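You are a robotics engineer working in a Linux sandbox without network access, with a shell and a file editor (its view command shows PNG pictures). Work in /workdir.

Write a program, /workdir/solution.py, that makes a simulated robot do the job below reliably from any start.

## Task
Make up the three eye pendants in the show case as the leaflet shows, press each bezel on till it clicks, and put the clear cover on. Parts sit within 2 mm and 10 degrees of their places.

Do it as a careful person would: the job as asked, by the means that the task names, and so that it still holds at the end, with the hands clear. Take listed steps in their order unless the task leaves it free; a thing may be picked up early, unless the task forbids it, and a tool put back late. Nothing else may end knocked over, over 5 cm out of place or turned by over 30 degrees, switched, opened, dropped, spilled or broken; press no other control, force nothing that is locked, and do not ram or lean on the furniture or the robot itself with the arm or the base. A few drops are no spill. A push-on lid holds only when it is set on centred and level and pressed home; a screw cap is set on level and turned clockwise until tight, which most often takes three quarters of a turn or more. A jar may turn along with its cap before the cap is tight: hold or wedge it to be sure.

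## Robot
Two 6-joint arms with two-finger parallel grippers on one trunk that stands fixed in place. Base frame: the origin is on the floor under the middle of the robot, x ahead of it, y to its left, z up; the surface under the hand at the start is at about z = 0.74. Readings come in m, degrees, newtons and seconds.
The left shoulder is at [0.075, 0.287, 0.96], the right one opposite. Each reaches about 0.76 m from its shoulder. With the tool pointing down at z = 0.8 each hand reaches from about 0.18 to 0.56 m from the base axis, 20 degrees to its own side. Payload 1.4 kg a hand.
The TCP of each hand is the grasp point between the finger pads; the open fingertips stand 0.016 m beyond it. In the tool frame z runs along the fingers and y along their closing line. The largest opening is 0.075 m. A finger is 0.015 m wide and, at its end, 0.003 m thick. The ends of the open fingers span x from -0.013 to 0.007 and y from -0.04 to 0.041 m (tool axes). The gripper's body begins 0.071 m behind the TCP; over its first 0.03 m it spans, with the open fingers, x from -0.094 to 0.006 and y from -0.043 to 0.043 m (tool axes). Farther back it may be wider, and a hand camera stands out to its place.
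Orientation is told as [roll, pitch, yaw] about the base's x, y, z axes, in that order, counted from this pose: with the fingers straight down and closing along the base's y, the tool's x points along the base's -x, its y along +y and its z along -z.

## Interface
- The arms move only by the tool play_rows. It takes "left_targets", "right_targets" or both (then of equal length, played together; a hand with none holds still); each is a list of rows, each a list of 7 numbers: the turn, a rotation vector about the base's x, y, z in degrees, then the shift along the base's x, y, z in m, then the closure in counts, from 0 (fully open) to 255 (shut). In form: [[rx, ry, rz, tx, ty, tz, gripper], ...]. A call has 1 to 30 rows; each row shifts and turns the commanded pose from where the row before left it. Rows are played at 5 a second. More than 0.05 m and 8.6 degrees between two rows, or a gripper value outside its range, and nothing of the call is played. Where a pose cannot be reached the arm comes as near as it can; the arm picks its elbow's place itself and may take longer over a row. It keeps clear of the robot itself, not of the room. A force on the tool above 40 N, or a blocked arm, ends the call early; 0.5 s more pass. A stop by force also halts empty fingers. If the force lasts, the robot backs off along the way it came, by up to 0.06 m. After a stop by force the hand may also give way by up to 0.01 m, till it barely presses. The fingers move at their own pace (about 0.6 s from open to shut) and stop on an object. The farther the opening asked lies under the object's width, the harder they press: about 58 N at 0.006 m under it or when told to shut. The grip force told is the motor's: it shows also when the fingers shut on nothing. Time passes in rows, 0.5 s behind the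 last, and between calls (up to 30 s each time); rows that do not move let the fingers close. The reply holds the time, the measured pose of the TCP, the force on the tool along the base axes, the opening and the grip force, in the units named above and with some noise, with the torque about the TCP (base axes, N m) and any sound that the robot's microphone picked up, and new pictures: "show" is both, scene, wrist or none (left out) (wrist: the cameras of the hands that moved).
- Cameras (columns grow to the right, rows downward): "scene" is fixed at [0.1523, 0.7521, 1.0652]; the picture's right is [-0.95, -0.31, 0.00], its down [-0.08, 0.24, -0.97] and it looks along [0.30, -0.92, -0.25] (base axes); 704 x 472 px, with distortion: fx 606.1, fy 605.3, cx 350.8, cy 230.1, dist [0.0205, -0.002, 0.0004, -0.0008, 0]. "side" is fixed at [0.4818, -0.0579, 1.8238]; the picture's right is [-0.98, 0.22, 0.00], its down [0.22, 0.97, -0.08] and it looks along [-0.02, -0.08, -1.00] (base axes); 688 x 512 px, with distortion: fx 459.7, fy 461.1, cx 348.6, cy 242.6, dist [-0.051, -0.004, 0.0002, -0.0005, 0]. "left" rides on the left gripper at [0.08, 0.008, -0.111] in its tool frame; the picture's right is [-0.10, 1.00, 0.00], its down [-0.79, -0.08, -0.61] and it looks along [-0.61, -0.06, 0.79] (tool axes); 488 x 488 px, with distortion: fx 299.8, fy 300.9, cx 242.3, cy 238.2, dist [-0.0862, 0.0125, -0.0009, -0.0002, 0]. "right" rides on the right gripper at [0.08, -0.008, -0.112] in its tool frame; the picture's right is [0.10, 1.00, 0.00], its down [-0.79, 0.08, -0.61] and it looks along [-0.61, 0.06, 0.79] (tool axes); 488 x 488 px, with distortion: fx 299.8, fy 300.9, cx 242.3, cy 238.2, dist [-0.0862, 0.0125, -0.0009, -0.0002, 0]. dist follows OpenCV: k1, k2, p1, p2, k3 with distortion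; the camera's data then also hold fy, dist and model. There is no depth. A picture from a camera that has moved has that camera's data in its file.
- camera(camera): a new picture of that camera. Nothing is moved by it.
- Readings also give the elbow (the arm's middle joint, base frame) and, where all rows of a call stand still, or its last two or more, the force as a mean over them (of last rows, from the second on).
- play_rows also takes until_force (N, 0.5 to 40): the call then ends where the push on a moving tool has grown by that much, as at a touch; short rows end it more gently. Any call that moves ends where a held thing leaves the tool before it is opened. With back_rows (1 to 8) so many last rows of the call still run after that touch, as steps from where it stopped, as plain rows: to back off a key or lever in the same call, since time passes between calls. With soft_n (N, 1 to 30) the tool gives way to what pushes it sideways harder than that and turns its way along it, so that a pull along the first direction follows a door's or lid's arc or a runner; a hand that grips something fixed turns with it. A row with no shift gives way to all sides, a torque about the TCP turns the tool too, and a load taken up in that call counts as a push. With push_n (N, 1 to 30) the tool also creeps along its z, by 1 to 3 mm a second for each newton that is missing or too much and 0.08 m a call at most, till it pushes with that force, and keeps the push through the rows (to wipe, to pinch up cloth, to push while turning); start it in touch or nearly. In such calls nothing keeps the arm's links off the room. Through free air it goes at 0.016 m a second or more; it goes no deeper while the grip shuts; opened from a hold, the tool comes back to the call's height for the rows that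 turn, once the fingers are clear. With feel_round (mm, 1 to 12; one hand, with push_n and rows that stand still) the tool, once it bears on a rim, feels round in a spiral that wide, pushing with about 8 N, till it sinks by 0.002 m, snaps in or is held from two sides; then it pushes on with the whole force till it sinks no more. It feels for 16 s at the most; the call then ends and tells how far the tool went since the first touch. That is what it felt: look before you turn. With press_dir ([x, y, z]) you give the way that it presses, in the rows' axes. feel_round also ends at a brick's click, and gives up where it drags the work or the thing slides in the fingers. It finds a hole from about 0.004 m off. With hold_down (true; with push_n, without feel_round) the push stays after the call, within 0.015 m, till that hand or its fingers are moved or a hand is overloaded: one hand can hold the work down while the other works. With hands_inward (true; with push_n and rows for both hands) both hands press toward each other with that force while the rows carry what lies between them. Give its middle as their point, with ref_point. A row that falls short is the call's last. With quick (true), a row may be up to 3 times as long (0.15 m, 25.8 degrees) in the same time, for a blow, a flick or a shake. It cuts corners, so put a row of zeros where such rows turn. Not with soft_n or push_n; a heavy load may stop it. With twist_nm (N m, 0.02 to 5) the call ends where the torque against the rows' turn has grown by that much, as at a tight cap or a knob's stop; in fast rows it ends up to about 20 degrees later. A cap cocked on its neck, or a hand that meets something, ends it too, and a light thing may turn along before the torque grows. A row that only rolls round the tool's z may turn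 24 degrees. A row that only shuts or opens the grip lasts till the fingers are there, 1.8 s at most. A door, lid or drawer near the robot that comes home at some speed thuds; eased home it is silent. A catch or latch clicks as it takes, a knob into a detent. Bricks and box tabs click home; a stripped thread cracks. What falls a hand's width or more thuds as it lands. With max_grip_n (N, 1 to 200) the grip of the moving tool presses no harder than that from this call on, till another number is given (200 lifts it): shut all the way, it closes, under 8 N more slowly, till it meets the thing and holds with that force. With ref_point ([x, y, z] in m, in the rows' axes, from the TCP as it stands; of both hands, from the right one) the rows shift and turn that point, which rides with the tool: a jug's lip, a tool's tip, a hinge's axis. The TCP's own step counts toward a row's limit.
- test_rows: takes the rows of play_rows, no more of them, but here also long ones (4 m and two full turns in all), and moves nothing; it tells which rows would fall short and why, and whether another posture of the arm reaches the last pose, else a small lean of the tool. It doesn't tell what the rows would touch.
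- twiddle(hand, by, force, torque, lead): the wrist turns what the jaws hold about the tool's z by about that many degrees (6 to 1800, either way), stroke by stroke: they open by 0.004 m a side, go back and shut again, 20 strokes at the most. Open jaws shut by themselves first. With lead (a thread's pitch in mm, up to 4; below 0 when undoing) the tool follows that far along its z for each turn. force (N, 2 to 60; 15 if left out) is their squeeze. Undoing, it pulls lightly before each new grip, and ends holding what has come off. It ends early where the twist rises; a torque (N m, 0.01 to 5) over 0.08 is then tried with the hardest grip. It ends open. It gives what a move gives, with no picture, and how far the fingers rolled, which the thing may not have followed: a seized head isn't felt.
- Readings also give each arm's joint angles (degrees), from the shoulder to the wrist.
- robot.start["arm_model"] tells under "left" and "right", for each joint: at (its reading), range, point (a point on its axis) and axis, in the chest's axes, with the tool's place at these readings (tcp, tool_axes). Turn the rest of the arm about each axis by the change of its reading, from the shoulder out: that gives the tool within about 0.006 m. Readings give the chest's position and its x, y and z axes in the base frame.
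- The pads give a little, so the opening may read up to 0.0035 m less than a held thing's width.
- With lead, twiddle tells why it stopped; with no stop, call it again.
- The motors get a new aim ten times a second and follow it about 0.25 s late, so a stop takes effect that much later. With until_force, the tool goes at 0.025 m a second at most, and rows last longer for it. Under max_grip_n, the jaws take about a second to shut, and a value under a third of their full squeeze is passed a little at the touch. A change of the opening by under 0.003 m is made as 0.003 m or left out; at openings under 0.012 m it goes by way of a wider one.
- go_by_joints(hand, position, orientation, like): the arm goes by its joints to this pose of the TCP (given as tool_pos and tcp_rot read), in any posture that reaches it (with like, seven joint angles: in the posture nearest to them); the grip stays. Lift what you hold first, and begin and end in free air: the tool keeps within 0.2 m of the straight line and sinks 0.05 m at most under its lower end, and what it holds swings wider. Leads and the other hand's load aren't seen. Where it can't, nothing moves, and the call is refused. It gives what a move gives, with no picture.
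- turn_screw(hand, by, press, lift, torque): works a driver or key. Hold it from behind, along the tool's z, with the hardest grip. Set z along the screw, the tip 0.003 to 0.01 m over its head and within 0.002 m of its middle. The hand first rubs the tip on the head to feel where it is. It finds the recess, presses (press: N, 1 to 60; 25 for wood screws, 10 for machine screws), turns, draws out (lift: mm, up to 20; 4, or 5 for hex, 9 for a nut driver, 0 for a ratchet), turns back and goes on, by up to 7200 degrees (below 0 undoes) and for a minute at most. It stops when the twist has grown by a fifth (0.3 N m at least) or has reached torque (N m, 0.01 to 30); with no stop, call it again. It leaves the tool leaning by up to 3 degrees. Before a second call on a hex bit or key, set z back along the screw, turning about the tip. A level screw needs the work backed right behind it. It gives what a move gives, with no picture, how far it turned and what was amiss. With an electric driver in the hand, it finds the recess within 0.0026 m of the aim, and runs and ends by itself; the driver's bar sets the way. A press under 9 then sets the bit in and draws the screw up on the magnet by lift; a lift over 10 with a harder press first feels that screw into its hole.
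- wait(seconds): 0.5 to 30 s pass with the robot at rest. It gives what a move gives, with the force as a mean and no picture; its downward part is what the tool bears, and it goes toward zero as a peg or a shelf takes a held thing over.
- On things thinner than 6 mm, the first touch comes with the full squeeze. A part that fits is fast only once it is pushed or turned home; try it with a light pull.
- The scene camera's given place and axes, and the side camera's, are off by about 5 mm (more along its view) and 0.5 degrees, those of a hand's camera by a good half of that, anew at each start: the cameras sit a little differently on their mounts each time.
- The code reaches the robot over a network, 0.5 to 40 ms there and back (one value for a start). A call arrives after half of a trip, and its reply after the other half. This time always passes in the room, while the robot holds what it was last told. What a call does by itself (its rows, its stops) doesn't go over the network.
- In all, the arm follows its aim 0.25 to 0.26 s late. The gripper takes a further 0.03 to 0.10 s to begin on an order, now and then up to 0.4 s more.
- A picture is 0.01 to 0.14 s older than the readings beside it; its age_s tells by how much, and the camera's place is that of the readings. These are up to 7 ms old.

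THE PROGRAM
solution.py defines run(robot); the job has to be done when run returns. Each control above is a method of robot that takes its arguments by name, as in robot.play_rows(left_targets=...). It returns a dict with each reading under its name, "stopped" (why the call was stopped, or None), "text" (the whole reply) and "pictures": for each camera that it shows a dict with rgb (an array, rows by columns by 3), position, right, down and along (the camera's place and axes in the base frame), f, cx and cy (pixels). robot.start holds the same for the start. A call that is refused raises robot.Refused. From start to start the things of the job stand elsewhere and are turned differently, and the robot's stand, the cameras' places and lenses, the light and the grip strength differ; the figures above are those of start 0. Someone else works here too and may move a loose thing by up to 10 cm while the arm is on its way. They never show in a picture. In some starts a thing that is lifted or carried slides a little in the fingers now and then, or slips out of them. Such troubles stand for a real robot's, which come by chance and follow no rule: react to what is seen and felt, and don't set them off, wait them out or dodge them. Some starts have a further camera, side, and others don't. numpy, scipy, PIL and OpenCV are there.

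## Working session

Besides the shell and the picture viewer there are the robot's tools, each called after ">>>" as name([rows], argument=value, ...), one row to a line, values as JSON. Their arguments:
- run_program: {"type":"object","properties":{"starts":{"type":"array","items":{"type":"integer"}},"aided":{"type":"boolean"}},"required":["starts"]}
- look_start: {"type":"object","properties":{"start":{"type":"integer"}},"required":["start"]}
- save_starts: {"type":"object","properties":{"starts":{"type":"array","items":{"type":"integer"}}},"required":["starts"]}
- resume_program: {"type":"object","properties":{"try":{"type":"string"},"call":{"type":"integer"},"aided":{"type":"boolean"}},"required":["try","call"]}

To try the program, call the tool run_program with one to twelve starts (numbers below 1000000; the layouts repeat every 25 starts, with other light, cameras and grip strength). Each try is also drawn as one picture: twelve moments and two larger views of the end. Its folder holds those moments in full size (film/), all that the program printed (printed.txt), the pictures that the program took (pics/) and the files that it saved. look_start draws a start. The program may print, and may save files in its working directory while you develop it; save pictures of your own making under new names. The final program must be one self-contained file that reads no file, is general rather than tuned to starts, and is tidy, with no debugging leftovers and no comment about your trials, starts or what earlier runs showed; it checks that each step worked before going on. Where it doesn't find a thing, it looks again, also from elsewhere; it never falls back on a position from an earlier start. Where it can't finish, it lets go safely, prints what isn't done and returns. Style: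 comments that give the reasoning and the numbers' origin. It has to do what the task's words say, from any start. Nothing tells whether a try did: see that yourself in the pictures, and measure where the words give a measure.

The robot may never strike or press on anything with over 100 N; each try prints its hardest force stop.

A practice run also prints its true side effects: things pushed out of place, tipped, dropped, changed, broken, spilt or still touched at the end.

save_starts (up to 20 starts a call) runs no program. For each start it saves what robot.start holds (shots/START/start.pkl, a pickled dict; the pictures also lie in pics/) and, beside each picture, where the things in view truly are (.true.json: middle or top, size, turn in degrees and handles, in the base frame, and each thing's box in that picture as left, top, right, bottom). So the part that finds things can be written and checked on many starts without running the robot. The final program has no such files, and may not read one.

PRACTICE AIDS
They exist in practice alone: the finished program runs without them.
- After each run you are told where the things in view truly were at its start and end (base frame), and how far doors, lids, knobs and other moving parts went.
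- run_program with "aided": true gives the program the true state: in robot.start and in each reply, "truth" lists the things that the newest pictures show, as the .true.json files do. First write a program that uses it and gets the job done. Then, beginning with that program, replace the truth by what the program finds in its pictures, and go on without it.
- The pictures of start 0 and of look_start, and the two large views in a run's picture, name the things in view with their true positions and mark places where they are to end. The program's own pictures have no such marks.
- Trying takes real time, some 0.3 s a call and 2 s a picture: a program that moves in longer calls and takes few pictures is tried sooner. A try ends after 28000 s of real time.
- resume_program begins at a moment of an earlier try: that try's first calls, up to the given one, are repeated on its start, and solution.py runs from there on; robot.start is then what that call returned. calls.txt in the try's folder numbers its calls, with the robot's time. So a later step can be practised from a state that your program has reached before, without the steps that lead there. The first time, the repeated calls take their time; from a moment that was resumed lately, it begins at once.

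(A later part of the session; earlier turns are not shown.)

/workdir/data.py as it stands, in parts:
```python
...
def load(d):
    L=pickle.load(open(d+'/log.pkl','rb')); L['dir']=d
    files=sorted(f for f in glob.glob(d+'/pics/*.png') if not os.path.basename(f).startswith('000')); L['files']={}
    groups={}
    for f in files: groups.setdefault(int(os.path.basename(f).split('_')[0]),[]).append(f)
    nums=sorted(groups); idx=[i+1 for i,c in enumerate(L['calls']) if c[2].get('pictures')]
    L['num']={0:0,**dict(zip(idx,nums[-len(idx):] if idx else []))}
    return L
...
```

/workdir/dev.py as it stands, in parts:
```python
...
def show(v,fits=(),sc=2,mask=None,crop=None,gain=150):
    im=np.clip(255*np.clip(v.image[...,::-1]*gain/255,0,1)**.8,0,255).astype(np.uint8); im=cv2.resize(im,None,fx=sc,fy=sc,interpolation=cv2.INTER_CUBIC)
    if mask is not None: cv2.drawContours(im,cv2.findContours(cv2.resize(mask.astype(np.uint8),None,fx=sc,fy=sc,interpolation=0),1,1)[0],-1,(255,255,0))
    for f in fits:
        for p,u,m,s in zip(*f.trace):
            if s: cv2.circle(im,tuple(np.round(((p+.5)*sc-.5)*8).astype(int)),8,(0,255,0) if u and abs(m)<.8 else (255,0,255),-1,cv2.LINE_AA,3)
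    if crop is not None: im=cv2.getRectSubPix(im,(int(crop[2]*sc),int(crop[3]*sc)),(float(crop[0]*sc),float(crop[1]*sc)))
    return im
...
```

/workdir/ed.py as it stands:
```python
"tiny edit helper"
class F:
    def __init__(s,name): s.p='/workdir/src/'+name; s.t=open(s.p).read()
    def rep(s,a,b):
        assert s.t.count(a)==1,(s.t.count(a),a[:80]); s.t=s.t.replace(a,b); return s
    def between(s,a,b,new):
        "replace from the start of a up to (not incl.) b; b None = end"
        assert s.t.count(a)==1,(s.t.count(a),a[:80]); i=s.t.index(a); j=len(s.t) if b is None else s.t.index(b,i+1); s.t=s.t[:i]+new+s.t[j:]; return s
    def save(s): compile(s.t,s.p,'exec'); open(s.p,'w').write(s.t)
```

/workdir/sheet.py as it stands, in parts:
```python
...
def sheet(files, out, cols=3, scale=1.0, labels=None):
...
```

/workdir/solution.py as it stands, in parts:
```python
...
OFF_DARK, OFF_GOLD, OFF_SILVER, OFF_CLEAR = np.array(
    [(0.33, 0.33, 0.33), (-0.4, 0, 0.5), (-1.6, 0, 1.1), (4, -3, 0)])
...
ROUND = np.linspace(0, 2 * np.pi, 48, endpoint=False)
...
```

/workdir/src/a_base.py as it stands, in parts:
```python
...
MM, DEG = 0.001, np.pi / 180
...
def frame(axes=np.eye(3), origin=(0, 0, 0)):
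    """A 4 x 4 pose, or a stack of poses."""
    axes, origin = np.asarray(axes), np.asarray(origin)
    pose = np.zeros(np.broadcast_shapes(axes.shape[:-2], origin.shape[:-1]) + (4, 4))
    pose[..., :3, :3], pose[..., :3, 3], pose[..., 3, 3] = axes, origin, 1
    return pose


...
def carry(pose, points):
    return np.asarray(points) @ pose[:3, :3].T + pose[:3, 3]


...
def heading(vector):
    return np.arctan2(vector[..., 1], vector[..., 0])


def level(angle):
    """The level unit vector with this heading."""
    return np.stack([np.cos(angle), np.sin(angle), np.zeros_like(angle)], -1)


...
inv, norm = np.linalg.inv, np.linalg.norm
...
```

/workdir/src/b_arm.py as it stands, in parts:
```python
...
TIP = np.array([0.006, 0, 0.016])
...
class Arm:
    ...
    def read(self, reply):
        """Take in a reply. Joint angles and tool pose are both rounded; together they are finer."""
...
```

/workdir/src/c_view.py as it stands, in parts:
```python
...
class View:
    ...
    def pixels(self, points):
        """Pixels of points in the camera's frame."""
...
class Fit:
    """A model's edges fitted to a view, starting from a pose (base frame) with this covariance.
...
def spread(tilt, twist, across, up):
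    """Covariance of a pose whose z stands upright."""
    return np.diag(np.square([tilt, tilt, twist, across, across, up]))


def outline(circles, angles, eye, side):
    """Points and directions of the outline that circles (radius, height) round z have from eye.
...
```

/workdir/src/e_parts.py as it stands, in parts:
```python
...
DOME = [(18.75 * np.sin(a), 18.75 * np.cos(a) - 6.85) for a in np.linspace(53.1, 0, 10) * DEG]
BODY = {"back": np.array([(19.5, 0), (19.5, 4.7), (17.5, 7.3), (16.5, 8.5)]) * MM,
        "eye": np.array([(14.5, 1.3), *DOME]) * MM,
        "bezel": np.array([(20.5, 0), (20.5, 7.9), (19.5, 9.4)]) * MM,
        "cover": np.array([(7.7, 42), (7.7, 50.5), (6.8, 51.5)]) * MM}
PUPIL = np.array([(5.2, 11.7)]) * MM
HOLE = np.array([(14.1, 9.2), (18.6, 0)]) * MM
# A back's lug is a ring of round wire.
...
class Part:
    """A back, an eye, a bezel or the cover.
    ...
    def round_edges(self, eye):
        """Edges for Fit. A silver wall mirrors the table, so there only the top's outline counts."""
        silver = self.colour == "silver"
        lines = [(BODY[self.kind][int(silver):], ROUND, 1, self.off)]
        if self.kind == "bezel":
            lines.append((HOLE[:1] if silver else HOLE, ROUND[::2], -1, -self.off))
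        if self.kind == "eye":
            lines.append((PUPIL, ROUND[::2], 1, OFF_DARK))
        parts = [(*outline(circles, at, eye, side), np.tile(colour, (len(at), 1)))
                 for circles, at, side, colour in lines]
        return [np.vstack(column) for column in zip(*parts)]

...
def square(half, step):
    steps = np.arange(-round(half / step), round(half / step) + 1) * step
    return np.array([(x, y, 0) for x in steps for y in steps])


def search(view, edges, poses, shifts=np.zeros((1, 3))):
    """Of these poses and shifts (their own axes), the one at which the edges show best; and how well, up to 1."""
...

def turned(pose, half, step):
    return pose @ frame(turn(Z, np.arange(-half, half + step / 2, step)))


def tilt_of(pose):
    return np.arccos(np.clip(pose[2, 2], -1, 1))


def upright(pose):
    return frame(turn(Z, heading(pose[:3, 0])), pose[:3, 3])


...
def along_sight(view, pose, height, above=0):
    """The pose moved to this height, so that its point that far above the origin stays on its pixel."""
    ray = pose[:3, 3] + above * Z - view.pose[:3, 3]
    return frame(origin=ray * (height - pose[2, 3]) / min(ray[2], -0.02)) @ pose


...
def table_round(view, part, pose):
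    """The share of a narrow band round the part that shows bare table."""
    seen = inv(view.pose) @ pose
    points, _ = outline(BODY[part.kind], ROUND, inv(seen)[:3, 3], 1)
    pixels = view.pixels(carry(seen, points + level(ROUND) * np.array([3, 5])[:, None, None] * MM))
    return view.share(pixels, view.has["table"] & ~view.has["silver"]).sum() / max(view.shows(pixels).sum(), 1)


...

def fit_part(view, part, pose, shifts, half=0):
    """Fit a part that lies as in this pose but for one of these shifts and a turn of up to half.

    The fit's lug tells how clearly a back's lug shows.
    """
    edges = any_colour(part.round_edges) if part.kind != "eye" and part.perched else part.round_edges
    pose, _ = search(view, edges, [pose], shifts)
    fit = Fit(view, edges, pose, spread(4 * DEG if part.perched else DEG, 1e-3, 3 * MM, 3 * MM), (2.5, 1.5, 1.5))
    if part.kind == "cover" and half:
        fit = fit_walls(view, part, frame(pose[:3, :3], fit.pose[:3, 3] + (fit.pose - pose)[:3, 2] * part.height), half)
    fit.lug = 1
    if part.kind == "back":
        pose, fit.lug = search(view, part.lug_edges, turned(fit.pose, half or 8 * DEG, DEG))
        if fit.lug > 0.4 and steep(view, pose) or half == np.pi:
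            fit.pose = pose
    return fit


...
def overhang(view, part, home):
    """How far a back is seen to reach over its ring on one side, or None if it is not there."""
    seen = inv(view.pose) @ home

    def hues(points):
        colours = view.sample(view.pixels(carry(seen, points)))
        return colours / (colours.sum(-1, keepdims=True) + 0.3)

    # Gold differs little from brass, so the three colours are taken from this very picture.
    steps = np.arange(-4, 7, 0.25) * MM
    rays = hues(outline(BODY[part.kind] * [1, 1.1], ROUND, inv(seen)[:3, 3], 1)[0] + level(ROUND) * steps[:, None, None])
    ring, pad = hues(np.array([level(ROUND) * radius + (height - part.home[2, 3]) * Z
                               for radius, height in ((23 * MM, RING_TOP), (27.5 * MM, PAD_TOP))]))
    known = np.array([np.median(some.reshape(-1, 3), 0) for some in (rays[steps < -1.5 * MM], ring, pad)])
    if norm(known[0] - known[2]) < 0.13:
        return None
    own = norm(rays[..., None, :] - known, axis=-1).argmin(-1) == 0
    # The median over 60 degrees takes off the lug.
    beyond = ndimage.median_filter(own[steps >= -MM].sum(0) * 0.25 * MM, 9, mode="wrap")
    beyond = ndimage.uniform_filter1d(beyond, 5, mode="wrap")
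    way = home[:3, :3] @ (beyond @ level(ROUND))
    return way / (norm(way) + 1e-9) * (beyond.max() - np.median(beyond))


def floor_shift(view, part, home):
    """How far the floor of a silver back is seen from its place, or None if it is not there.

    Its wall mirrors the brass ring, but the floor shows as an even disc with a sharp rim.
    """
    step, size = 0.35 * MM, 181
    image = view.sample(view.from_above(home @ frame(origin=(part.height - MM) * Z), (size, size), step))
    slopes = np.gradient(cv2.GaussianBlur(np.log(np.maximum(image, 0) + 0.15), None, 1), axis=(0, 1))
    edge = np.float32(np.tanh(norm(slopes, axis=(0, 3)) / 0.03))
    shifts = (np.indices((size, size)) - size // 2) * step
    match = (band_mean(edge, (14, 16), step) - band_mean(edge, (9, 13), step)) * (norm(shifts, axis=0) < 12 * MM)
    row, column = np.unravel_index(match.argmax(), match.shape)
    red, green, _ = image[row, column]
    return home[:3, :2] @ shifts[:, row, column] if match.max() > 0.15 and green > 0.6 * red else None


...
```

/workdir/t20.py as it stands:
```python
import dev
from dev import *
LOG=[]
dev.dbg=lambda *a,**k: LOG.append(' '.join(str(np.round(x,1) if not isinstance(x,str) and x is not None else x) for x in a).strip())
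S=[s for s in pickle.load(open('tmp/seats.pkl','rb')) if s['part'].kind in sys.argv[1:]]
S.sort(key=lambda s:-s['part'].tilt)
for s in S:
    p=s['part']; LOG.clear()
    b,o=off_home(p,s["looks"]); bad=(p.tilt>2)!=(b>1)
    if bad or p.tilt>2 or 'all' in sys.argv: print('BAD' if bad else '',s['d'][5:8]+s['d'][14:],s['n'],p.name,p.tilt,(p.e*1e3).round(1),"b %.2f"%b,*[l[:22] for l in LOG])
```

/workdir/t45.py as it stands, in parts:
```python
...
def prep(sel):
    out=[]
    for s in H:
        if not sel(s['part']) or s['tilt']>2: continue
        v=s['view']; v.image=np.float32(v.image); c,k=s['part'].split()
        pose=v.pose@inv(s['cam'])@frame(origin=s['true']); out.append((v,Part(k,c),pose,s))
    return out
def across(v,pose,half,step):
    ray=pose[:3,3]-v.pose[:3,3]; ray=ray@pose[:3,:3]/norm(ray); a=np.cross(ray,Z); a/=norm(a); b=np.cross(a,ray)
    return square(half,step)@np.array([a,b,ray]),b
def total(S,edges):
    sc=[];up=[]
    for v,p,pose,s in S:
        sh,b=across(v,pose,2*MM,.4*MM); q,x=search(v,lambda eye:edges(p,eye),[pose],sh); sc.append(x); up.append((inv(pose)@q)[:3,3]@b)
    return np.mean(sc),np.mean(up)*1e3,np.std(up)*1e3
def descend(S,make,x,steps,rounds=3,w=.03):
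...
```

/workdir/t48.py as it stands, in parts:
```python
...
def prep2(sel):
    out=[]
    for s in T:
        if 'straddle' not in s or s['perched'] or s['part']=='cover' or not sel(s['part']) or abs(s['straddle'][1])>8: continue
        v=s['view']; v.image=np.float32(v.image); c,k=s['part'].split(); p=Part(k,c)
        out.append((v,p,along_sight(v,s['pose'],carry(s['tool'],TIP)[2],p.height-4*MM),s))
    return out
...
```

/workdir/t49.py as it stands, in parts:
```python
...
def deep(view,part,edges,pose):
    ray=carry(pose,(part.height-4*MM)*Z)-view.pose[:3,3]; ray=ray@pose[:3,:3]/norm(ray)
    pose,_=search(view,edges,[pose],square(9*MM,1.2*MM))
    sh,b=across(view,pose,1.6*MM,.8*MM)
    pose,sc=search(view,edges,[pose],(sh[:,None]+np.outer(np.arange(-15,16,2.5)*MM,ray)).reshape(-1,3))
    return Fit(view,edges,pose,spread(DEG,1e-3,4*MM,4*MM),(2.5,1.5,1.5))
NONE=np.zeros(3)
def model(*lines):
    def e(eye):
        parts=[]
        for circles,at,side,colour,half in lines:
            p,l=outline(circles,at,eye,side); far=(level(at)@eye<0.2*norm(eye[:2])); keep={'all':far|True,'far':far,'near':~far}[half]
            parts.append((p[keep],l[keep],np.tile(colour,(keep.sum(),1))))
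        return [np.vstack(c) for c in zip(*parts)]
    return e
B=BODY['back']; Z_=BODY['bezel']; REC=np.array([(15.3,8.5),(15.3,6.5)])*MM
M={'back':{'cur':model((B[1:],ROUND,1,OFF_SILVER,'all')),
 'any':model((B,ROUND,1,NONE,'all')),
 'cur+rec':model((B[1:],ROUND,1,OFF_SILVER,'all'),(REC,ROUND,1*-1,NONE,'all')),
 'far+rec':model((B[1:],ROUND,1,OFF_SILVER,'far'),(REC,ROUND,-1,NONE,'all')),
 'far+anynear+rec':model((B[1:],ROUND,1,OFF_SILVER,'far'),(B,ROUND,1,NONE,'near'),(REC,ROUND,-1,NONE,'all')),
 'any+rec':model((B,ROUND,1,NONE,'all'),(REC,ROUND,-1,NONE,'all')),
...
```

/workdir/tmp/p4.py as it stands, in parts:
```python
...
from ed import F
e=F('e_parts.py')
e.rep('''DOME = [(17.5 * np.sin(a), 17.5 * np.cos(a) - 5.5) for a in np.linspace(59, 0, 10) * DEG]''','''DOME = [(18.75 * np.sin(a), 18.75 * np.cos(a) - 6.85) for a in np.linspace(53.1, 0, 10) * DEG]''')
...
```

```bash
cd /workdir; cat > t50.py <<'EOF'
from t49 import *
import t49
for kind in('silver back','gold back','eye'):
    S=prep2(lambda n:kind in n); print(kind,np.round(sorted([tilt_of(s['pose'])/DEG for v,p,pose,s in S])[::-1][:14],1))
for kind in('back',):
    S=prep2(lambda n:n=='silver '+kind)
    for name,e in M[kind].items():
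        R=[]
        for v,p,pose,s in S:
            f=deep(v,p,e,upright(s['pose'])); R.append((s['lean']>26,f.share,(carry(s['tool'],TIP)[2]-f.pose[2,3])*1e3))
        R=np.array(R); print(kind,name.ljust(16),*['| n%d share %.2f min %.2f above %.1f sd %.1f max %.1f'%(m.sum(),R[m,1].mean(),R[m,1].min(),R[m,2].mean(),R[m,2].std(),np.abs(R[m,2]).max()) for m in(R[:,0]==0,R[:,0]==1)])
for kind in('eye','gold back','black back','gold bezel','black bezel','silver bezel'):
    R=[]
    for v,p,pose,s in prep2(lambda n:kind in n):
        f=deep(v,p,p.round_edges,upright(s['pose'])); R.append((s['lean']>26,f.share,(carry(s['tool'],TIP)[2]-f.pose[2,3])*1e3))
    R=np.array(R); print(kind.ljust(21),*['| n%d share %.2f min %.2f above %.1f sd %.1f max %.1f'%(m.sum(),R[m,1].mean(),R[m,1].min(),R[m,2].mean(),R[m,2].std(),np.abs(R[m,2]).max()) for m in(R[:,0]==0,R[:,0]==1)])
EOF
python t50.py
```

```text
silver back [2.1 1.9 1.7 1.7 1.6 1.4 1.4 1.3 1.2 1.2 1.2 1.2 1.2 1.2]
gold back [3.8 2.9 1.9 1.8 1.6 1.3 1.  0.9 0.8 0.8 0.7 0.7 0.7 0.6]
eye [2.8 2.1 1.9 1.8 1.7 1.7 1.6 1.6 1.6 1.4 1.2 1.2 1.1 1.1]
back cur              | n20 share 0.89 min 0.62 above -2.0 sd 1.0 max 3.2 | n16 share 0.81 min 0.54 above -0.1 sd 3.8 max 7.6
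back any              | n20 share 0.83 min 0.58 above 2.9 sd 4.6 max 10.7 | n16 share 0.75 min 0.56 above 1.4 sd 3.1 max 10.1
back cur+rec          | n20 share 0.69 min 0.53 above -1.4 sd 1.5 max 4.6 | n16 share 0.59 min 0.48 above 0.1 sd 3.7 max 8.2
back far+rec          | n20 share 0.63 min 0.53 above -5.5 sd 2.4 max 9.6 | n16 share 0.61 min 0.47 above -2.4 sd 2.3 max 6.3
back far+anynear+rec  | n20 share 0.66 min 0.49 above -3.5 sd 2.3 max 8.7 | n16 share 0.59 min 0.46 above -1.2 sd 5.6 max 16.0
back any+rec          | n20 share 0.72 min 0.52 above -3.2 sd 2.4 max 8.7 | n16 share 0.66 min 0.49 above -0.3 sd 3.5 max 8.1
back far+recS         | n20 share 0.61 min 0.34 above -1.7 sd 2.8 max 11.2 | n16 share 0.59 min 0.43 above -1.1 sd 1.7 max 4.8
back top              | n20 share 0.76 min 0.60 above -2.6 sd 5.2 max 13.2 | n16 share 0.78 min 0.48 above 0.2 sd 5.1 max 7.5
back top+rec          | n20 share 0.62 min 0.48 above -7.3 sd 2.6 max 12.7 | n16 share 0.62 min 0.52 above -2.1 sd 3.1 max 6.3
back top+any          | n20 share 0.72 min 0.57 above -2.5 sd 4.5 max 12.9 | n16 share 0.72 min 0.55 above 1.9 sd 4.5 max 7.3
eye                   | n39 share 0.89 min 0.76 above -1.3 sd 1.0 max 3.9 | n54 share 0.91 min 0.64 above 0.1 sd 1.0 max 6.0
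gold back             | n16 share 0.88 min 0.71 above -0.9 sd 0.7 max 1.9 | n13 share 0.97 min 0.90 above -0.9 sd 0.3 max 1.6
black back            | n10 share 0.85 min 0.73 above -0.9 sd 0.5 max 1.5 | n9 share 0.91 min 0.83 above -0.2 sd 0.3 max 0.7
gold bezel            | n13 share 0.92 min 0.88 above 0.9 sd 0.4 max 1.5 | n6 share 0.87 min 0.68 above 0.6 sd 0.2 max 1.1
black bezel           | n8 share 0.74 min 0.62 above 0.7 sd 0.4 max 1.5 | n6 share 0.70 min 0.61 above 0.6 sd 0.2 max 0.9
silver bezel          | n11 share 0.78 min 0.61 above 0.7 sd 0.8 max 2.2 | n9 share 0.76 min 0.71 above 0.9 sd 0.6 max 1.7
```

```bash
cd /workdir; cat > t51.py <<'EOF'
from t49 import *
S=prep2(lambda n:n=='silver back'); S.sort(key=lambda s:-s[3]['lean']); ims=[]; lab=[]
far=model((B[1:],ROUND,1,OFF_SILVER,'far'))
for v,p,pose,s in S[0:16:2]+S[18::5]:
    q,x=search(v,far,[upright(pose)],square(14*MM,.5*MM)); seen=inv(v.pose)@q
    c=v.pixels(carry(seen,5*MM*Z)); sc=4
    im=show(v,[],sc,gain=150/max(1,np.percentile(v.image,99)/1.5))
    for (r,z),col in zip(B,((0,0,255),(0,255,0),(255,255,0),(255,0,255))):
        for px in v.pixels(carry(seen,level(ROUND[::2])*r+z*Z)): cv2.circle(im,tuple(np.round(((px+.5)*sc-.5)*8).astype(int)),9,col,-1,cv2.LINE_AA,3)
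    ims.append(cv2.getRectSubPix(im,(112*sc,92*sc),(float(c[0]*sc),float(c[1]*sc)))); lab.append('%s:%d %d'%(s['d'],s['n'],s['lean']))
sheet(ims,'tmp/s.png',3,1,lab)
EOF
python t51.py
```

```text
(no output)
```

View /workdir/tmp/s.png

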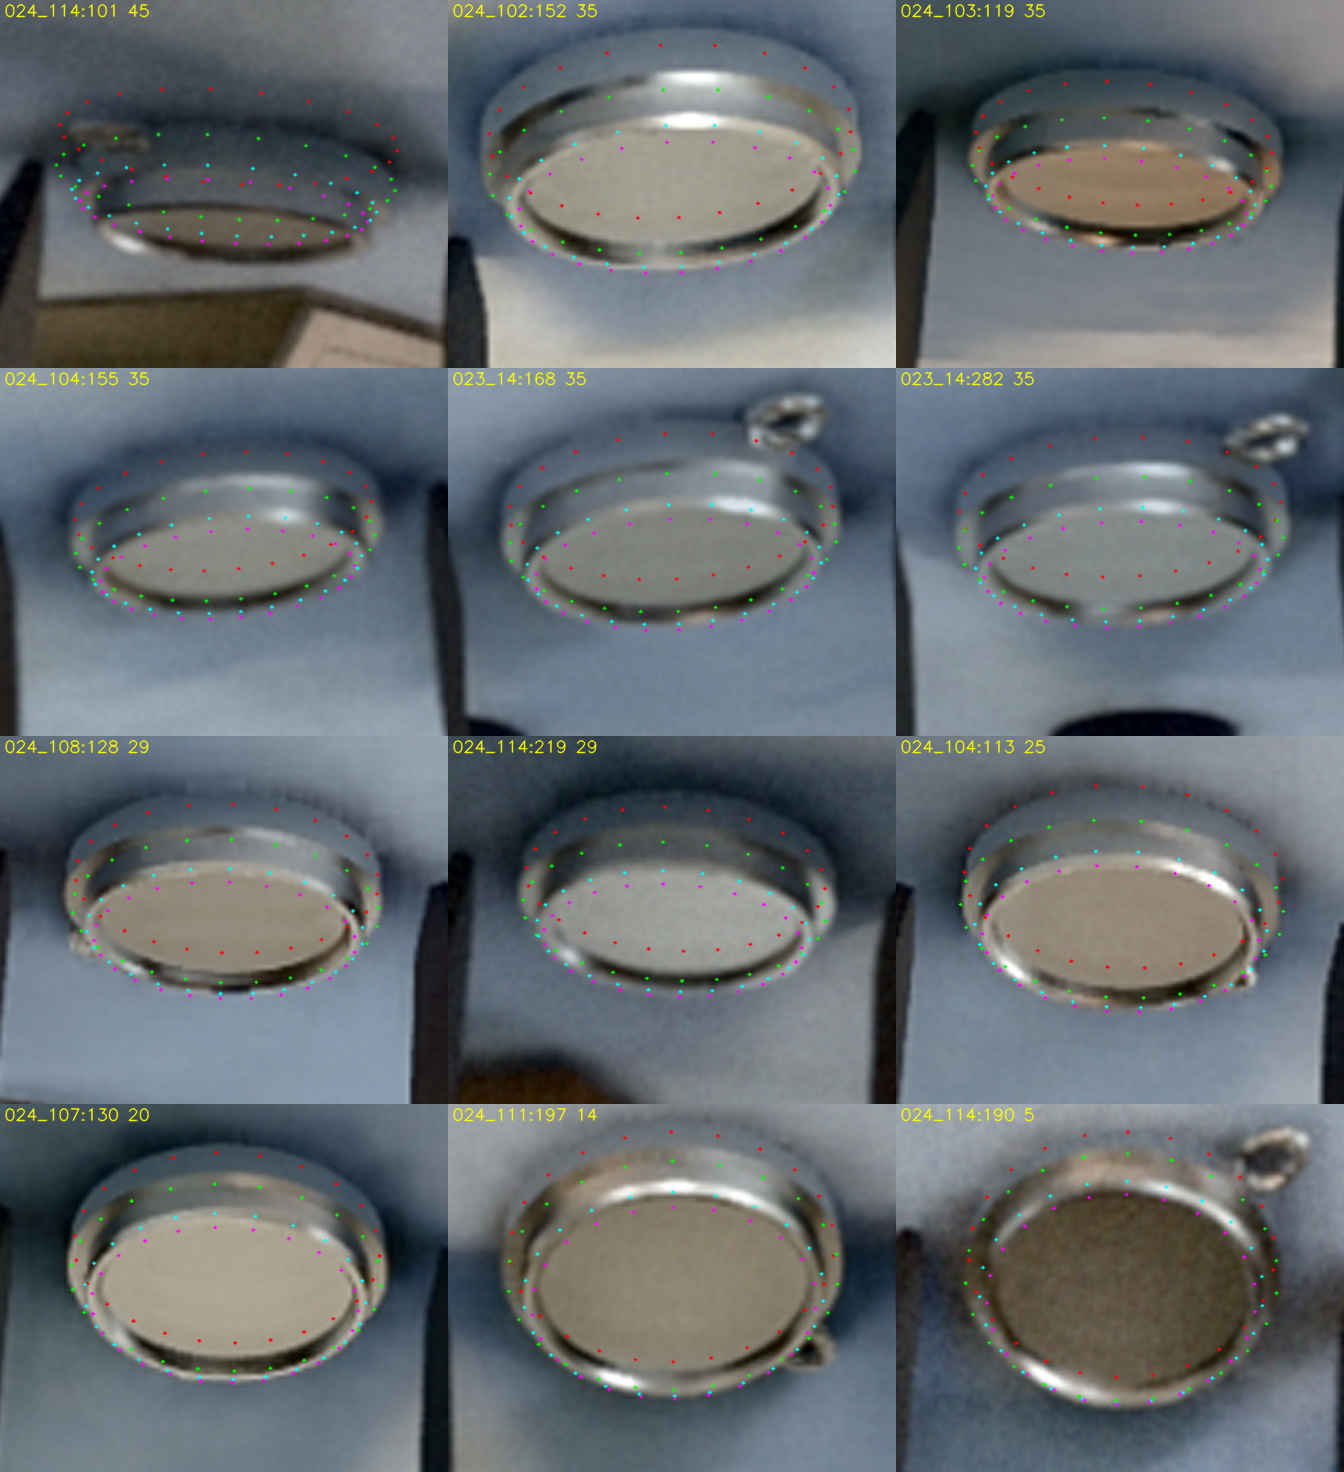

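```bash
cd /workdir; cat > t52.py <<'EOF'
from t49 import *
def model2(*lines):
    def e(eye):
        parts=[]
        for circles,side,colour,lo,hi,n in lines:
            a=np.linspace(lo,hi,n//2)*DEG; at=heading(eye)+np.r_[a,-a]
            p,l=outline(np.array(circles)*MM,at,eye,side); parts.append((p,l,np.tile(colour,(len(p),1))))
        return [np.vstack(c) for c in zip(*parts)]
    return e
b=B/MM; cur=(b[1:],1,OFF_SILVER,4,176,48)
V={'cur':[cur]}
for r,z in((16.5,8.5),(17,8.3),(17.5,8.3),(17,7.8)):
    V['top%s,%s'%(r,z)]=[cur,([(r,z)],1,OFF_SILVER,3,50,16)]
    V['any%s,%s'%(r,z)]=[cur,([(r,z)],1,NONE,3,50,16)]
V['top+floor']=[cur,([(17,8.3)],1,OFF_SILVER,3,50,16),([(15.3,6.5)],1,-OFF_DARK,120,177,16)]
V['topA+floor']=[cur,([(17,8.3)],1,NONE,3,50,16),([(15.3,6.5)],1,NONE,120,177,16)]
V['floor']=[cur,([(15.3,6.5)],1,-OFF_DARK,120,177,16)]
V['topA+foot']=[cur,([(17,8.3)],1,NONE,3,50,16),([(19.5,0)],1,NONE,3,60,16)]
V['top+foot']=[cur,([(17,8.3)],1,OFF_SILVER,3,50,16),([(19.5,0)],1,-OFF_DARK,3,60,16)]
V['all']=[cur,([(17,8.3)],1,OFF_SILVER,3,50,16),([(19.5,0)],1,-OFF_DARK,3,60,16),([(15.3,6.5)],1,-OFF_DARK,120,177,16)]
S=prep2(lambda n:n=='silver back')
for name,l in V.items():
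    e=model2(*l); R=[]
    for v,p,pose,s in S:
        f=deep(v,p,e,upright(s['pose'])); R.append((s['lean']>26,f.share,(carry(s['tool'],TIP)[2]-f.pose[2,3])*1e3))
    R=np.array(R); print(name.ljust(16),*['| n%d share %.2f min %.2f above %.1f sd %.1f max %.1f'%(m.sum(),R[m,1].mean(),R[m,1].min(),R[m,2].mean(),R[m,2].std(),np.abs(R[m,2]).max()) for m in(R[:,0]==0,R[:,0]==1)])
EOF
python t52.py
```

```text
cur              | n20 share 0.88 min 0.69 above -2.0 sd 1.0 max 3.4 | n16 share 0.81 min 0.52 above -0.0 sd 3.8 max 7.6
top16.5,8.5      | n20 share 0.71 min 0.56 above -1.9 sd 1.5 max 5.4 | n16 share 0.67 min 0.53 above 0.1 sd 3.8 max 7.9
any16.5,8.5      | n20 share 0.86 min 0.77 above -2.0 sd 1.0 max 3.4 | n16 share 0.77 min 0.58 above -0.0 sd 3.7 max 7.8
top17,8.3        | n20 share 0.71 min 0.56 above -1.9 sd 1.6 max 4.0 | n16 share 0.70 min 0.56 above -0.1 sd 3.8 max 7.8
any17,8.3        | n20 share 0.79 min 0.67 above -1.9 sd 1.1 max 3.4 | n16 share 0.71 min 0.58 above -0.4 sd 3.7 max 7.9
top17.5,8.3      | n20 share 0.84 min 0.62 above -1.8 sd 1.4 max 3.3 | n16 share 0.75 min 0.55 above -0.6 sd 3.2 max 7.0
any17.5,8.3      | n20 share 0.84 min 0.69 above -1.7 sd 1.2 max 3.3 | n16 share 0.73 min 0.58 above -0.4 sd 3.5 max 7.3
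top17,7.8        | n20 share 0.81 min 0.56 above -2.0 sd 1.4 max 3.8 | n16 share 0.76 min 0.47 above -0.6 sd 3.2 max 7.1
any17,7.8        | n20 share 0.83 min 0.70 above -1.7 sd 1.2 max 3.3 | n16 share 0.77 min 0.53 above -0.4 sd 3.5 max 7.2
top+floor        | n20 share 0.62 min 0.50 above -1.2 sd 1.3 max 3.1 | n16 share 0.64 min 0.55 above 0.0 sd 2.5 max 6.9
topA+floor       | n20 share 0.66 min 0.59 above -1.4 sd 1.1 max 2.3 | n16 share 0.61 min 0.46 above 0.1 sd 3.5 max 7.3
floor            | n20 share 0.72 min 0.59 above -1.2 sd 1.2 max 2.5 | n16 share 0.69 min 0.56 above -0.1 sd 2.7 max 7.3
topA+foot        | n20 share 0.78 min 0.65 above -1.7 sd 1.1 max 2.8 | n16 share 0.73 min 0.64 above 0.3 sd 3.5 max 7.6
top+foot         | n20 share 0.65 min 0.44 above 0.3 sd 4.0 max 10.7 | n16 share 0.70 min 0.55 above 0.5 sd 3.6 max 7.4
all              | n20 share 0.57 min 0.28 above -1.0 sd 1.8 max 4.1 | n16 share 0.61 min 0.50 above 0.1 sd 2.6 max 7.1
```

```bash
cd /workdir; cat > t53.py <<'EOF'
exec(open('t52.py').read().split("S=prep2")[0])
def deep(view,part,edges,pose,D):
    ray=carry(pose,(part.height-4*MM)*Z)-view.pose[:3,3]; ray=ray@pose[:3,:3]/norm(ray)
    sh,b=across(view,pose,4*MM,.8*MM)
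    pose,sc=search(view,edges,[pose],(sh[:,None]+np.outer(np.arange(-D,D+1,2.5)*MM,ray)).reshape(-1,3))
    return Fit(view,edges,pose,spread(DEG,1e-3,4*MM,4*MM),(2.5,1.5,1.5))
S=prep2(lambda n:n=='silver back')
for name,l in V.items():
    e=model2(*l); R=[]
    for v,p,pose,s in S:
        f=deep(v,p,e,upright(pose),25); R.append((s['lean']>26,f.share,(carry(s['tool'],TIP)[2]-f.pose[2,3])*1e3))
    R=np.array(R); print(name.ljust(16),*['| n%d share %.2f min %.2f above %.1f sd %.1f max %.1f'%(m.sum(),R[m,1].mean(),R[m,1].min(),R[m,2].mean(),R[m,2].std(),np.abs(R[m,2]).max()) for m in(R[:,0]==0,R[:,0]==1)])
EOF
python t53.py
```

```text
cur              | n20 share 0.85 min 0.67 above -0.3 sd 3.9 max 9.2 | n16 share 0.81 min 0.58 above 2.7 sd 4.4 max 7.7
top16.5,8.5      | n20 share 0.69 min 0.53 above -0.9 sd 3.6 max 9.2 | n16 share 0.69 min 0.42 above -0.5 sd 3.4 max 7.1
any16.5,8.5      | n20 share 0.86 min 0.73 above -2.0 sd 1.0 max 3.5 | n16 share 0.83 min 0.72 above -0.2 sd 3.7 max 7.9
top17,8.3        | n20 share 0.70 min 0.56 above -1.5 sd 1.8 max 4.0 | n16 share 0.73 min 0.61 above -0.3 sd 3.5 max 7.2
any17,8.3        | n20 share 0.79 min 0.67 above -1.9 sd 1.1 max 3.5 | n16 share 0.71 min 0.58 above -1.1 sd 2.4 max 7.7
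top17.5,8.3      | n20 share 0.84 min 0.61 above -1.8 sd 1.5 max 3.3 | n16 share 0.78 min 0.59 above -0.2 sd 3.5 max 7.3
any17.5,8.3      | n20 share 0.84 min 0.69 above -1.7 sd 1.2 max 3.4 | n16 share 0.76 min 0.53 above -1.1 sd 2.2 max 7.0
top17,7.8        | n20 share 0.81 min 0.58 above -1.9 sd 1.4 max 3.7 | n16 share 0.80 min 0.59 above -0.8 sd 3.0 max 7.4
any17,7.8        | n20 share 0.83 min 0.70 above -1.8 sd 1.2 max 3.4 | n16 share 0.79 min 0.53 above -1.0 sd 2.3 max 7.0
top+floor        | n20 share 0.61 min 0.53 above -1.4 sd 1.3 max 3.1 | n16 share 0.64 min 0.55 above -0.6 sd 2.0 max 7.0
topA+floor       | n20 share 0.66 min 0.57 above -1.4 sd 1.1 max 2.6 | n16 share 0.61 min 0.47 above -0.7 sd 2.3 max 7.2
floor            | n20 share 0.73 min 0.61 above -1.2 sd 1.1 max 2.7 | n16 share 0.68 min 0.48 above -0.0 sd 2.8 max 7.3
topA+foot        | n20 share 0.79 min 0.69 above -1.6 sd 1.1 max 2.6 | n16 share 0.75 min 0.54 above -0.5 sd 2.8 max 7.6
top+foot         | n20 share 0.64 min 0.42 above 2.2 sd 5.5 max 15.8 | n16 share 0.69 min 0.45 above 1.3 sd 4.2 max 8.6
all              | n20 share 0.59 min 0.42 above -0.3 sd 2.8 max 9.4 | n16 share 0.61 min 0.48 above 0.1 sd 2.4 max 6.7
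```

```bash
cd /workdir; sed -i 's/upright(pose),25)/upright(pose),10)/' t53.py; python t53.py | head -12
```

```text
cur              | n20 share 0.88 min 0.71 above -1.9 sd 1.0 max 3.4 | n16 share 0.83 min 0.60 above -1.2 sd 1.8 max 4.9
top16.5,8.5      | n20 share 0.70 min 0.53 above -2.0 sd 1.5 max 5.1 | n16 share 0.71 min 0.56 above -0.6 sd 2.9 max 6.3
any16.5,8.5      | n20 share 0.86 min 0.73 above -2.0 sd 1.0 max 3.5 | n16 share 0.82 min 0.61 above -1.1 sd 2.3 max 5.2
top17,8.3        | n20 share 0.70 min 0.56 above -1.5 sd 1.8 max 4.0 | n16 share 0.73 min 0.61 above -0.5 sd 3.0 max 6.8
any17,8.3        | n20 share 0.79 min 0.67 above -1.9 sd 1.1 max 3.5 | n16 share 0.72 min 0.56 above -1.4 sd 1.9 max 5.9
top17.5,8.3      | n20 share 0.84 min 0.61 above -1.8 sd 1.5 max 3.3 | n16 share 0.78 min 0.59 above -0.4 sd 3.0 max 7.0
any17.5,8.3      | n20 share 0.84 min 0.69 above -1.7 sd 1.2 max 3.4 | n16 share 0.76 min 0.52 above -1.6 sd 0.9 max 2.8
top17,7.8        | n20 share 0.81 min 0.58 above -1.9 sd 1.4 max 3.7 | n16 share 0.80 min 0.59 above -1.0 sd 2.3 max 5.7
any17,7.8        | n20 share 0.83 min 0.70 above -1.8 sd 1.2 max 3.4 | n16 share 0.80 min 0.53 above -1.2 sd 1.7 max 4.6
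top+floor        | n20 share 0.61 min 0.53 above -1.4 sd 1.3 max 3.1 | n16 share 0.64 min 0.55 above -0.6 sd 1.7 max 5.9
topA+floor       | n20 share 0.66 min 0.57 above -1.4 sd 1.1 max 2.6 | n16 share 0.62 min 0.49 above -1.0 sd 1.9 max 5.9
floor            | n20 share 0.73 min 0.61 above -1.2 sd 1.1 max 2.7 | n16 share 0.69 min 0.56 above -0.9 sd 0.7 max 2.1
```

```bash
cd /workdir; cat > t54.py <<'EOF'
from t48 import *
S=prep2(lambda n:n in('gold back','black back')); Hh=prep(lambda n:n in('gold back','black back')); print(len(S),np.round(total(S,lambda p,eye:p.round_edges(eye)),3))
def make(x):
    body=np.array([(x[0],0),(x[1],x[2]),(x[3],x[4]),(x[5],x[6])])*MM
    return lambda p,eye:(*outline(body,ROUND,eye,1),np.tile(p.off,(48,1)))
x=descend(S,make,[19.5,19.5,4.7,17.5,7.6,16.5,9],[.3]*7,w=0); print('hover',np.round(total(Hh,make(x)),2))
S=prep2(lambda n:n=='silver back'); Hh=prep(lambda n:n=='silver back')
def make2(y):
    body=np.array([(y[0],y[1]),(y[2],y[3])])*MM
    def e(p,eye):
        a=outline(body,ROUND,eye,1); b=outline(np.array([y[4:6]])*MM,heading(eye)+np.linspace(-50,50,16)*DEG,eye,1)
        return np.vstack([a[0],b[0]]),np.vstack([a[1],b[1]]),np.vstack([np.tile(OFF_SILVER,(48,1)),np.zeros((16,3))])
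    return e
y=descend(S,make2,[19.5,4.7,17,8.6,17.5,8.5],[.3,.001,.3,.3,.3,.3],w=0); print('hover',np.round(total(Hh,make2(y)),2))
S=prep2(lambda n:n in('gold bezel','black bezel')); Hh=prep(lambda n:n in('gold bezel','black bezel')); print(len(S),np.round(total(S,lambda p,eye:p.round_edges(eye)),3))
def make3(x):
    body=np.array([(x[0],0),(x[1],x[2]),(x[3],x[4])])*MM; hole=np.array([(x[5],x[6]),(x[7],0)])*MM
    def e(p,eye):
        parts=[outline(body,ROUND,eye,1),outline(hole,ROUND[::2],eye,-1)]; pts,ln=[np.vstack(c) for c in zip(*parts)]
        return pts,ln,np.outer(np.r_[np.ones(48),-np.ones(24)],p.off)
    return e
x=descend(S,make3,[20.5,20.5,7.9,19.5,9.4,14.1,9.2,18.6],[.3]*8,w=0); print('hover',np.round(total(Hh,make3(x)),2))
EOF
python t54.py
```

```text
48 [0.84 0.11 0.49]
[19.2 19.8  4.7 17.5  7.6 17.1  9. ] [ 0.85 -0.39  0.59]
hover [0.61 0.41 0.41]
[19.8   4.7  16.85  9.2  18.1   8.5 ] [ 0.82 -0.41  0.6 ]
hover [0.36 0.29 0.97]
33 [0.73 0.01 0.12]
[20.05 20.35  7.9  19.2   9.4  14.4   9.05 18.75] [ 0.75 -0.06  0.14]
hover [0.61 0.16 0.38]
```

```bash
cd /workdir; cat > tmp/p5.py <<'EOF'
import sys; sys.path.insert(0,'/workdir')
from ed import F
e=F('e_parts.py')
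e.rep('''np.array([(19.5, 0), (19.5, 4.7), (17.5, 7.3), (16.5, 8.5)])''','''np.array([(19.4, 0), (19.7, 4.7), (17.5, 7.6), (17, 9)])''')
e.rep('''np.array([(20.5, 0), (20.5, 7.9), (19.5, 9.4)])''','''np.array([(20.2, 0), (20.4, 7.9), (19.3, 9.4)])''')
e.rep('''HOLE = np.array([(14.1, 9.2), (18.6, 0)]) * MM''','''HOLE = np.array([(14.4, 9.1), (18.7, 0)]) * MM
COLLAR = np.array([(17.8, 8.5)]) * MM''')
e.rep('''        if self.kind == "eye":
            lines.append((PUPIL''','''        if self.kind == "back" and silver:      # lest the collar's near edge be taken for the outline
            lines.append((COLLAR, heading(eye) + np.linspace(-50, 50, 16) * DEG, 1, np.zeros(3)))
        if self.kind == "eye":
            lines.append((PUPIL''')
e.rep('''outline(BODY[part.kind] * [1, 1.1], ROUND''','''outline(BODY[part.kind], ROUND''')
e.rep('''frame(origin=(part.height - MM) * Z)''','''frame(origin=7.5 * MM * Z)''')
e.rep('''def turned(pose''','''def in_depth(view, pose, depths):
    """Shifts (the pose's axes) by these depths along the line of sight, each with small ones across it."""
    ray = -(inv(pose) @ view.pose)[:3, 3]
    across = np.cross(ray, Z)
    axes = np.array([across, np.cross(across, ray), ray])
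    return (square(1.6 * MM, 0.8 * MM)[:, None] + np.outer(depths, Z)).reshape(-1, 3) @ (axes / norm(axes, axis=1)[:, None])


def turned(pose''')
e.rep('''def fit_part(view, part, pose, shifts, half=0):
    """Fit a part that lies as in this pose but for one of these shifts and a turn of up to half.
''','''def fit_part(view, part, pose, shifts, half=0, depth=0):
    """Fit a part that lies as in this pose but for one of these shifts, a turn of up to half and this depth.
''')
e.rep('''    pose, _ = search(view, edges, [pose], shifts)
    fit = Fit(view, edges, pose, spread(4 * DEG if''','''    pose, _ = search(view, edges, [pose], shifts)
    if depth:
        pose, _ = search(view, edges, [pose], in_depth(view, pose, np.linspace(-depth, depth, 9)))
    fit = Fit(view, edges, pose, spread(4 * DEG if''')
e.save()
EOF
python tmp/p5.py; python t20.py back eye bezel | cut -c1-60 | grep -E "BAD| 5 \["; for k in back eye; do python t20.py $k all | grep -E "(back|eye) 0 " | sed -E 's/.* b ([0-9.]+).*/\1/' | sort -n | tail -4 | xargs; done
cat > t55.py <<'EOF'
"chains straddle -> in hand -> truth"
from t45 import *
T=pickle.load(open('tmp/tracks.pkl','rb')); import collections
G=collections.defaultdict(list)
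for h in H:
    prev=[s for s in T if s['d']==h['d'] and s['n']<h['n']]
    if len(prev)<2 or prev[-1]['stage']!='held' or 'straddle' not in prev[-2] or h['n']-prev[-1]['n']>4: continue
    a,b=prev[-2:]; c,k=h['part'].split(); p=Part(k,c)
    for s in(a,b): s['view'].image=np.float32(s['view'].image)
    v=a['view']; tip=carry(a['tool'],TIP)[2]; mid=p.height-4*MM
    f=fit_part(v,p,along_sight(v,upright(a['pose']),tip,mid),square(9*MM,1.2*MM),depth=10*MM)
    true=carry(inv(h['cam']@h['tool']),h['true']); yaw=heading(b['tool'][:3,1])-np.pi/2; res=[]
    ray=carry(f.pose,p.height*Z)-v.pose[:3,3]
    for trust in(0,1/(1+(.3*norm(ray)/ray[2])**2),1):
        pose=along_sight(v,f.pose,f.pose[2,3]+trust*(tip-f.pose[2,3]),mid); held=inv(a['tool'])@pose
        held[:3,3]-=carry(held,mid*Z)[1]*Y
        w=b['view']; pose=b['tool']@held
        g=fit_part(w,p,pose,np.outer(np.arange(-2,2.1,.5)*MM,pose[:3,:3].T@level(yaw)))
        zf=along_sight(w,g.pose,pose[2,3],mid)
        r=carry(g.pose,mid*Z)-w.pose[:3,3]; r/=norm(r); d=carry(g.pose,mid*Z)-carry(pose,mid*Z); iso=frame(origin=-r*(d@r))@g.pose
        res+=[(carry(b['tool'],true)-q[:3,3])@level(yaw)*1e3 for q in(pose,g.pose,zf,iso)]
    G[(k if c!='silver' else 'sil '+k,bool(h['lean']>26))].append(res+[g.share])
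print('per trust 0/mix/1: straddle, free, zfix, iso')
for k in sorted(G): a=np.array(G[k]); print(k,len(a),'share min %.2f'%a[:,-1].min(),'\n  mean',a.mean(0)[:-1].round(1),'\n  sd  ',a.std(0)[:-1].round(1))
EOF
python t55.py
```

```text
BAD 0219 406 black bezel 6 [ 0.4 -1.9  1.8] b 0.64 top 0.4 0
BAD 01912 160 black back 5 [-0.3  0.1  1.8] b 0.95 lug 0.8 0
 01912 308 orange eye 5 [-0.8  1.3  2. ] b 1.25 top 1.0 1.0 
BAD 01912 504 silver bezel 5 [3.5 0.3 1.8] b 0.96 top 0.5 0.
BAD 0210 466 black bezel 5 [-0.1  2.1  1.8] b 0.36 top 0.6 0
 02112 335 orange eye 5 [ 0.8 -1.   2. ] b 1.58 top 0.6 1.0 
 02314 420 black back 5 [1.  1.5 2.8] b 2.00 lug 0.3 0.7 lug
 02314 434 black back 5 [1.  1.5 2.8] b 2.00 lug 0.2 0.8 lug
 02314 447 black back 5 [1.  1.5 2.8] b 2.00 lug 0.3 0.5 lug
0.70 0.72 0.77 0.82
0.67 0.76 0.81 0.82
per trust 0/mix/1: straddle, free, zfix, iso
('back', False) 17 share min 0.92 
  mean [-0.8 -0.9 -0.9 -0.8 -0.3 -0.8 -0.4 -0.4 -0.2 -0.8 -0.3 -0.2] 
  sd   [1.  0.8 0.9 0.9 1.1 0.8 0.7 0.8 1.1 0.8 0.7 0.8]
('back', True) 14 share min 0.93 
  mean [-0.9 -1.9 -1.3 -1.  -0.3 -1.9 -0.6 -0.3  0.2 -1.7 -0.1  0.2] 
  sd   [1.9 0.5 1.4 1.8 1.2 0.5 0.8 1.2 1.  0.5 0.8 1. ]
('bezel', False) 17 share min 0.86 
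  mean [0.4 0.6 0.5 0.5 0.3 0.6 0.3 0.3 0.2 0.6 0.3 0.2] 
  sd   [0.7 0.6 0.6 0.6 0.8 0.6 0.7 0.7 0.9 0.6 0.7 0.8]
('bezel', True) 11 share min 0.62 
  mean [-0.1  0.  -0.2 -0.   0.1  0.  -0.   0.1  0.2  0.1  0.1  0.3] 
  sd   [1.4 1.4 1.6 1.4 1.3 1.3 1.4 1.3 1.2 1.3 1.3 1.2]
('eye', False) 26 share min 0.80 
  mean [2.4 2.8 2.1 2.3 1.3 2.6 1.  1.2 1.1 2.6 0.8 1. ] 
  sd   [0.9 0.8 0.8 0.8 0.9 0.8 0.7 0.8 0.9 0.8 0.8 0.9]
('eye', True) 17 share min 0.74 
  mean [2.5 2.6 2.  2.4 2.2 2.6 1.7 2.1 2.  2.5 1.5 1.9] 
  sd   [0.8 1.3 0.8 0.8 1.  1.3 0.8 1.  1.1 1.3 0.9 1.1]
('sil back', False) 10 share min 0.52 
  mean [ 0.6  0.   0.3  0.5  0.2 -0.5 -0.2  0.1  0.1 -0.5 -0.3 -0.1] 
  sd   [0.9 1.5 0.8 0.9 0.6 1.3 0.3 0.4 0.5 1.2 0.3 0.4]
('sil back', True) 8 share min 0.53 
  mean [ 0.6 -0.6 -0.5  0.4  0.1 -0.8 -1.  -0.  -0.1 -0.9 -1.2 -0.3] 
  sd   [0.8 1.7 1.3 0.8 0.6 2.  1.4 0.7 0.7 2.1 1.5 0.8]
('sil bezel', False) 9 share min 0.53 
  mean [-1.3 -0.5 -0.9 -1.1 -0.7 -0.2 -0.3 -0.5 -0.5 -0.1 -0.1 -0.3] 
  sd   [1.5 1.3 1.5 1.5 1.1 1.1 1.  1.  1.  1.1 0.9 0.9]
('sil bezel', True) 6 share min 0.66 
  mean [-2.4 -1.6 -2.  -2.3 -0.6 -0.6 -0.3 -0.5  0.9  0.3  1.3  1. ] 
  sd   [1.6 2.2 2.6 1.7 1.1 1.8 2.  1.2 0.5 1.4 1.4 0.5]
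```

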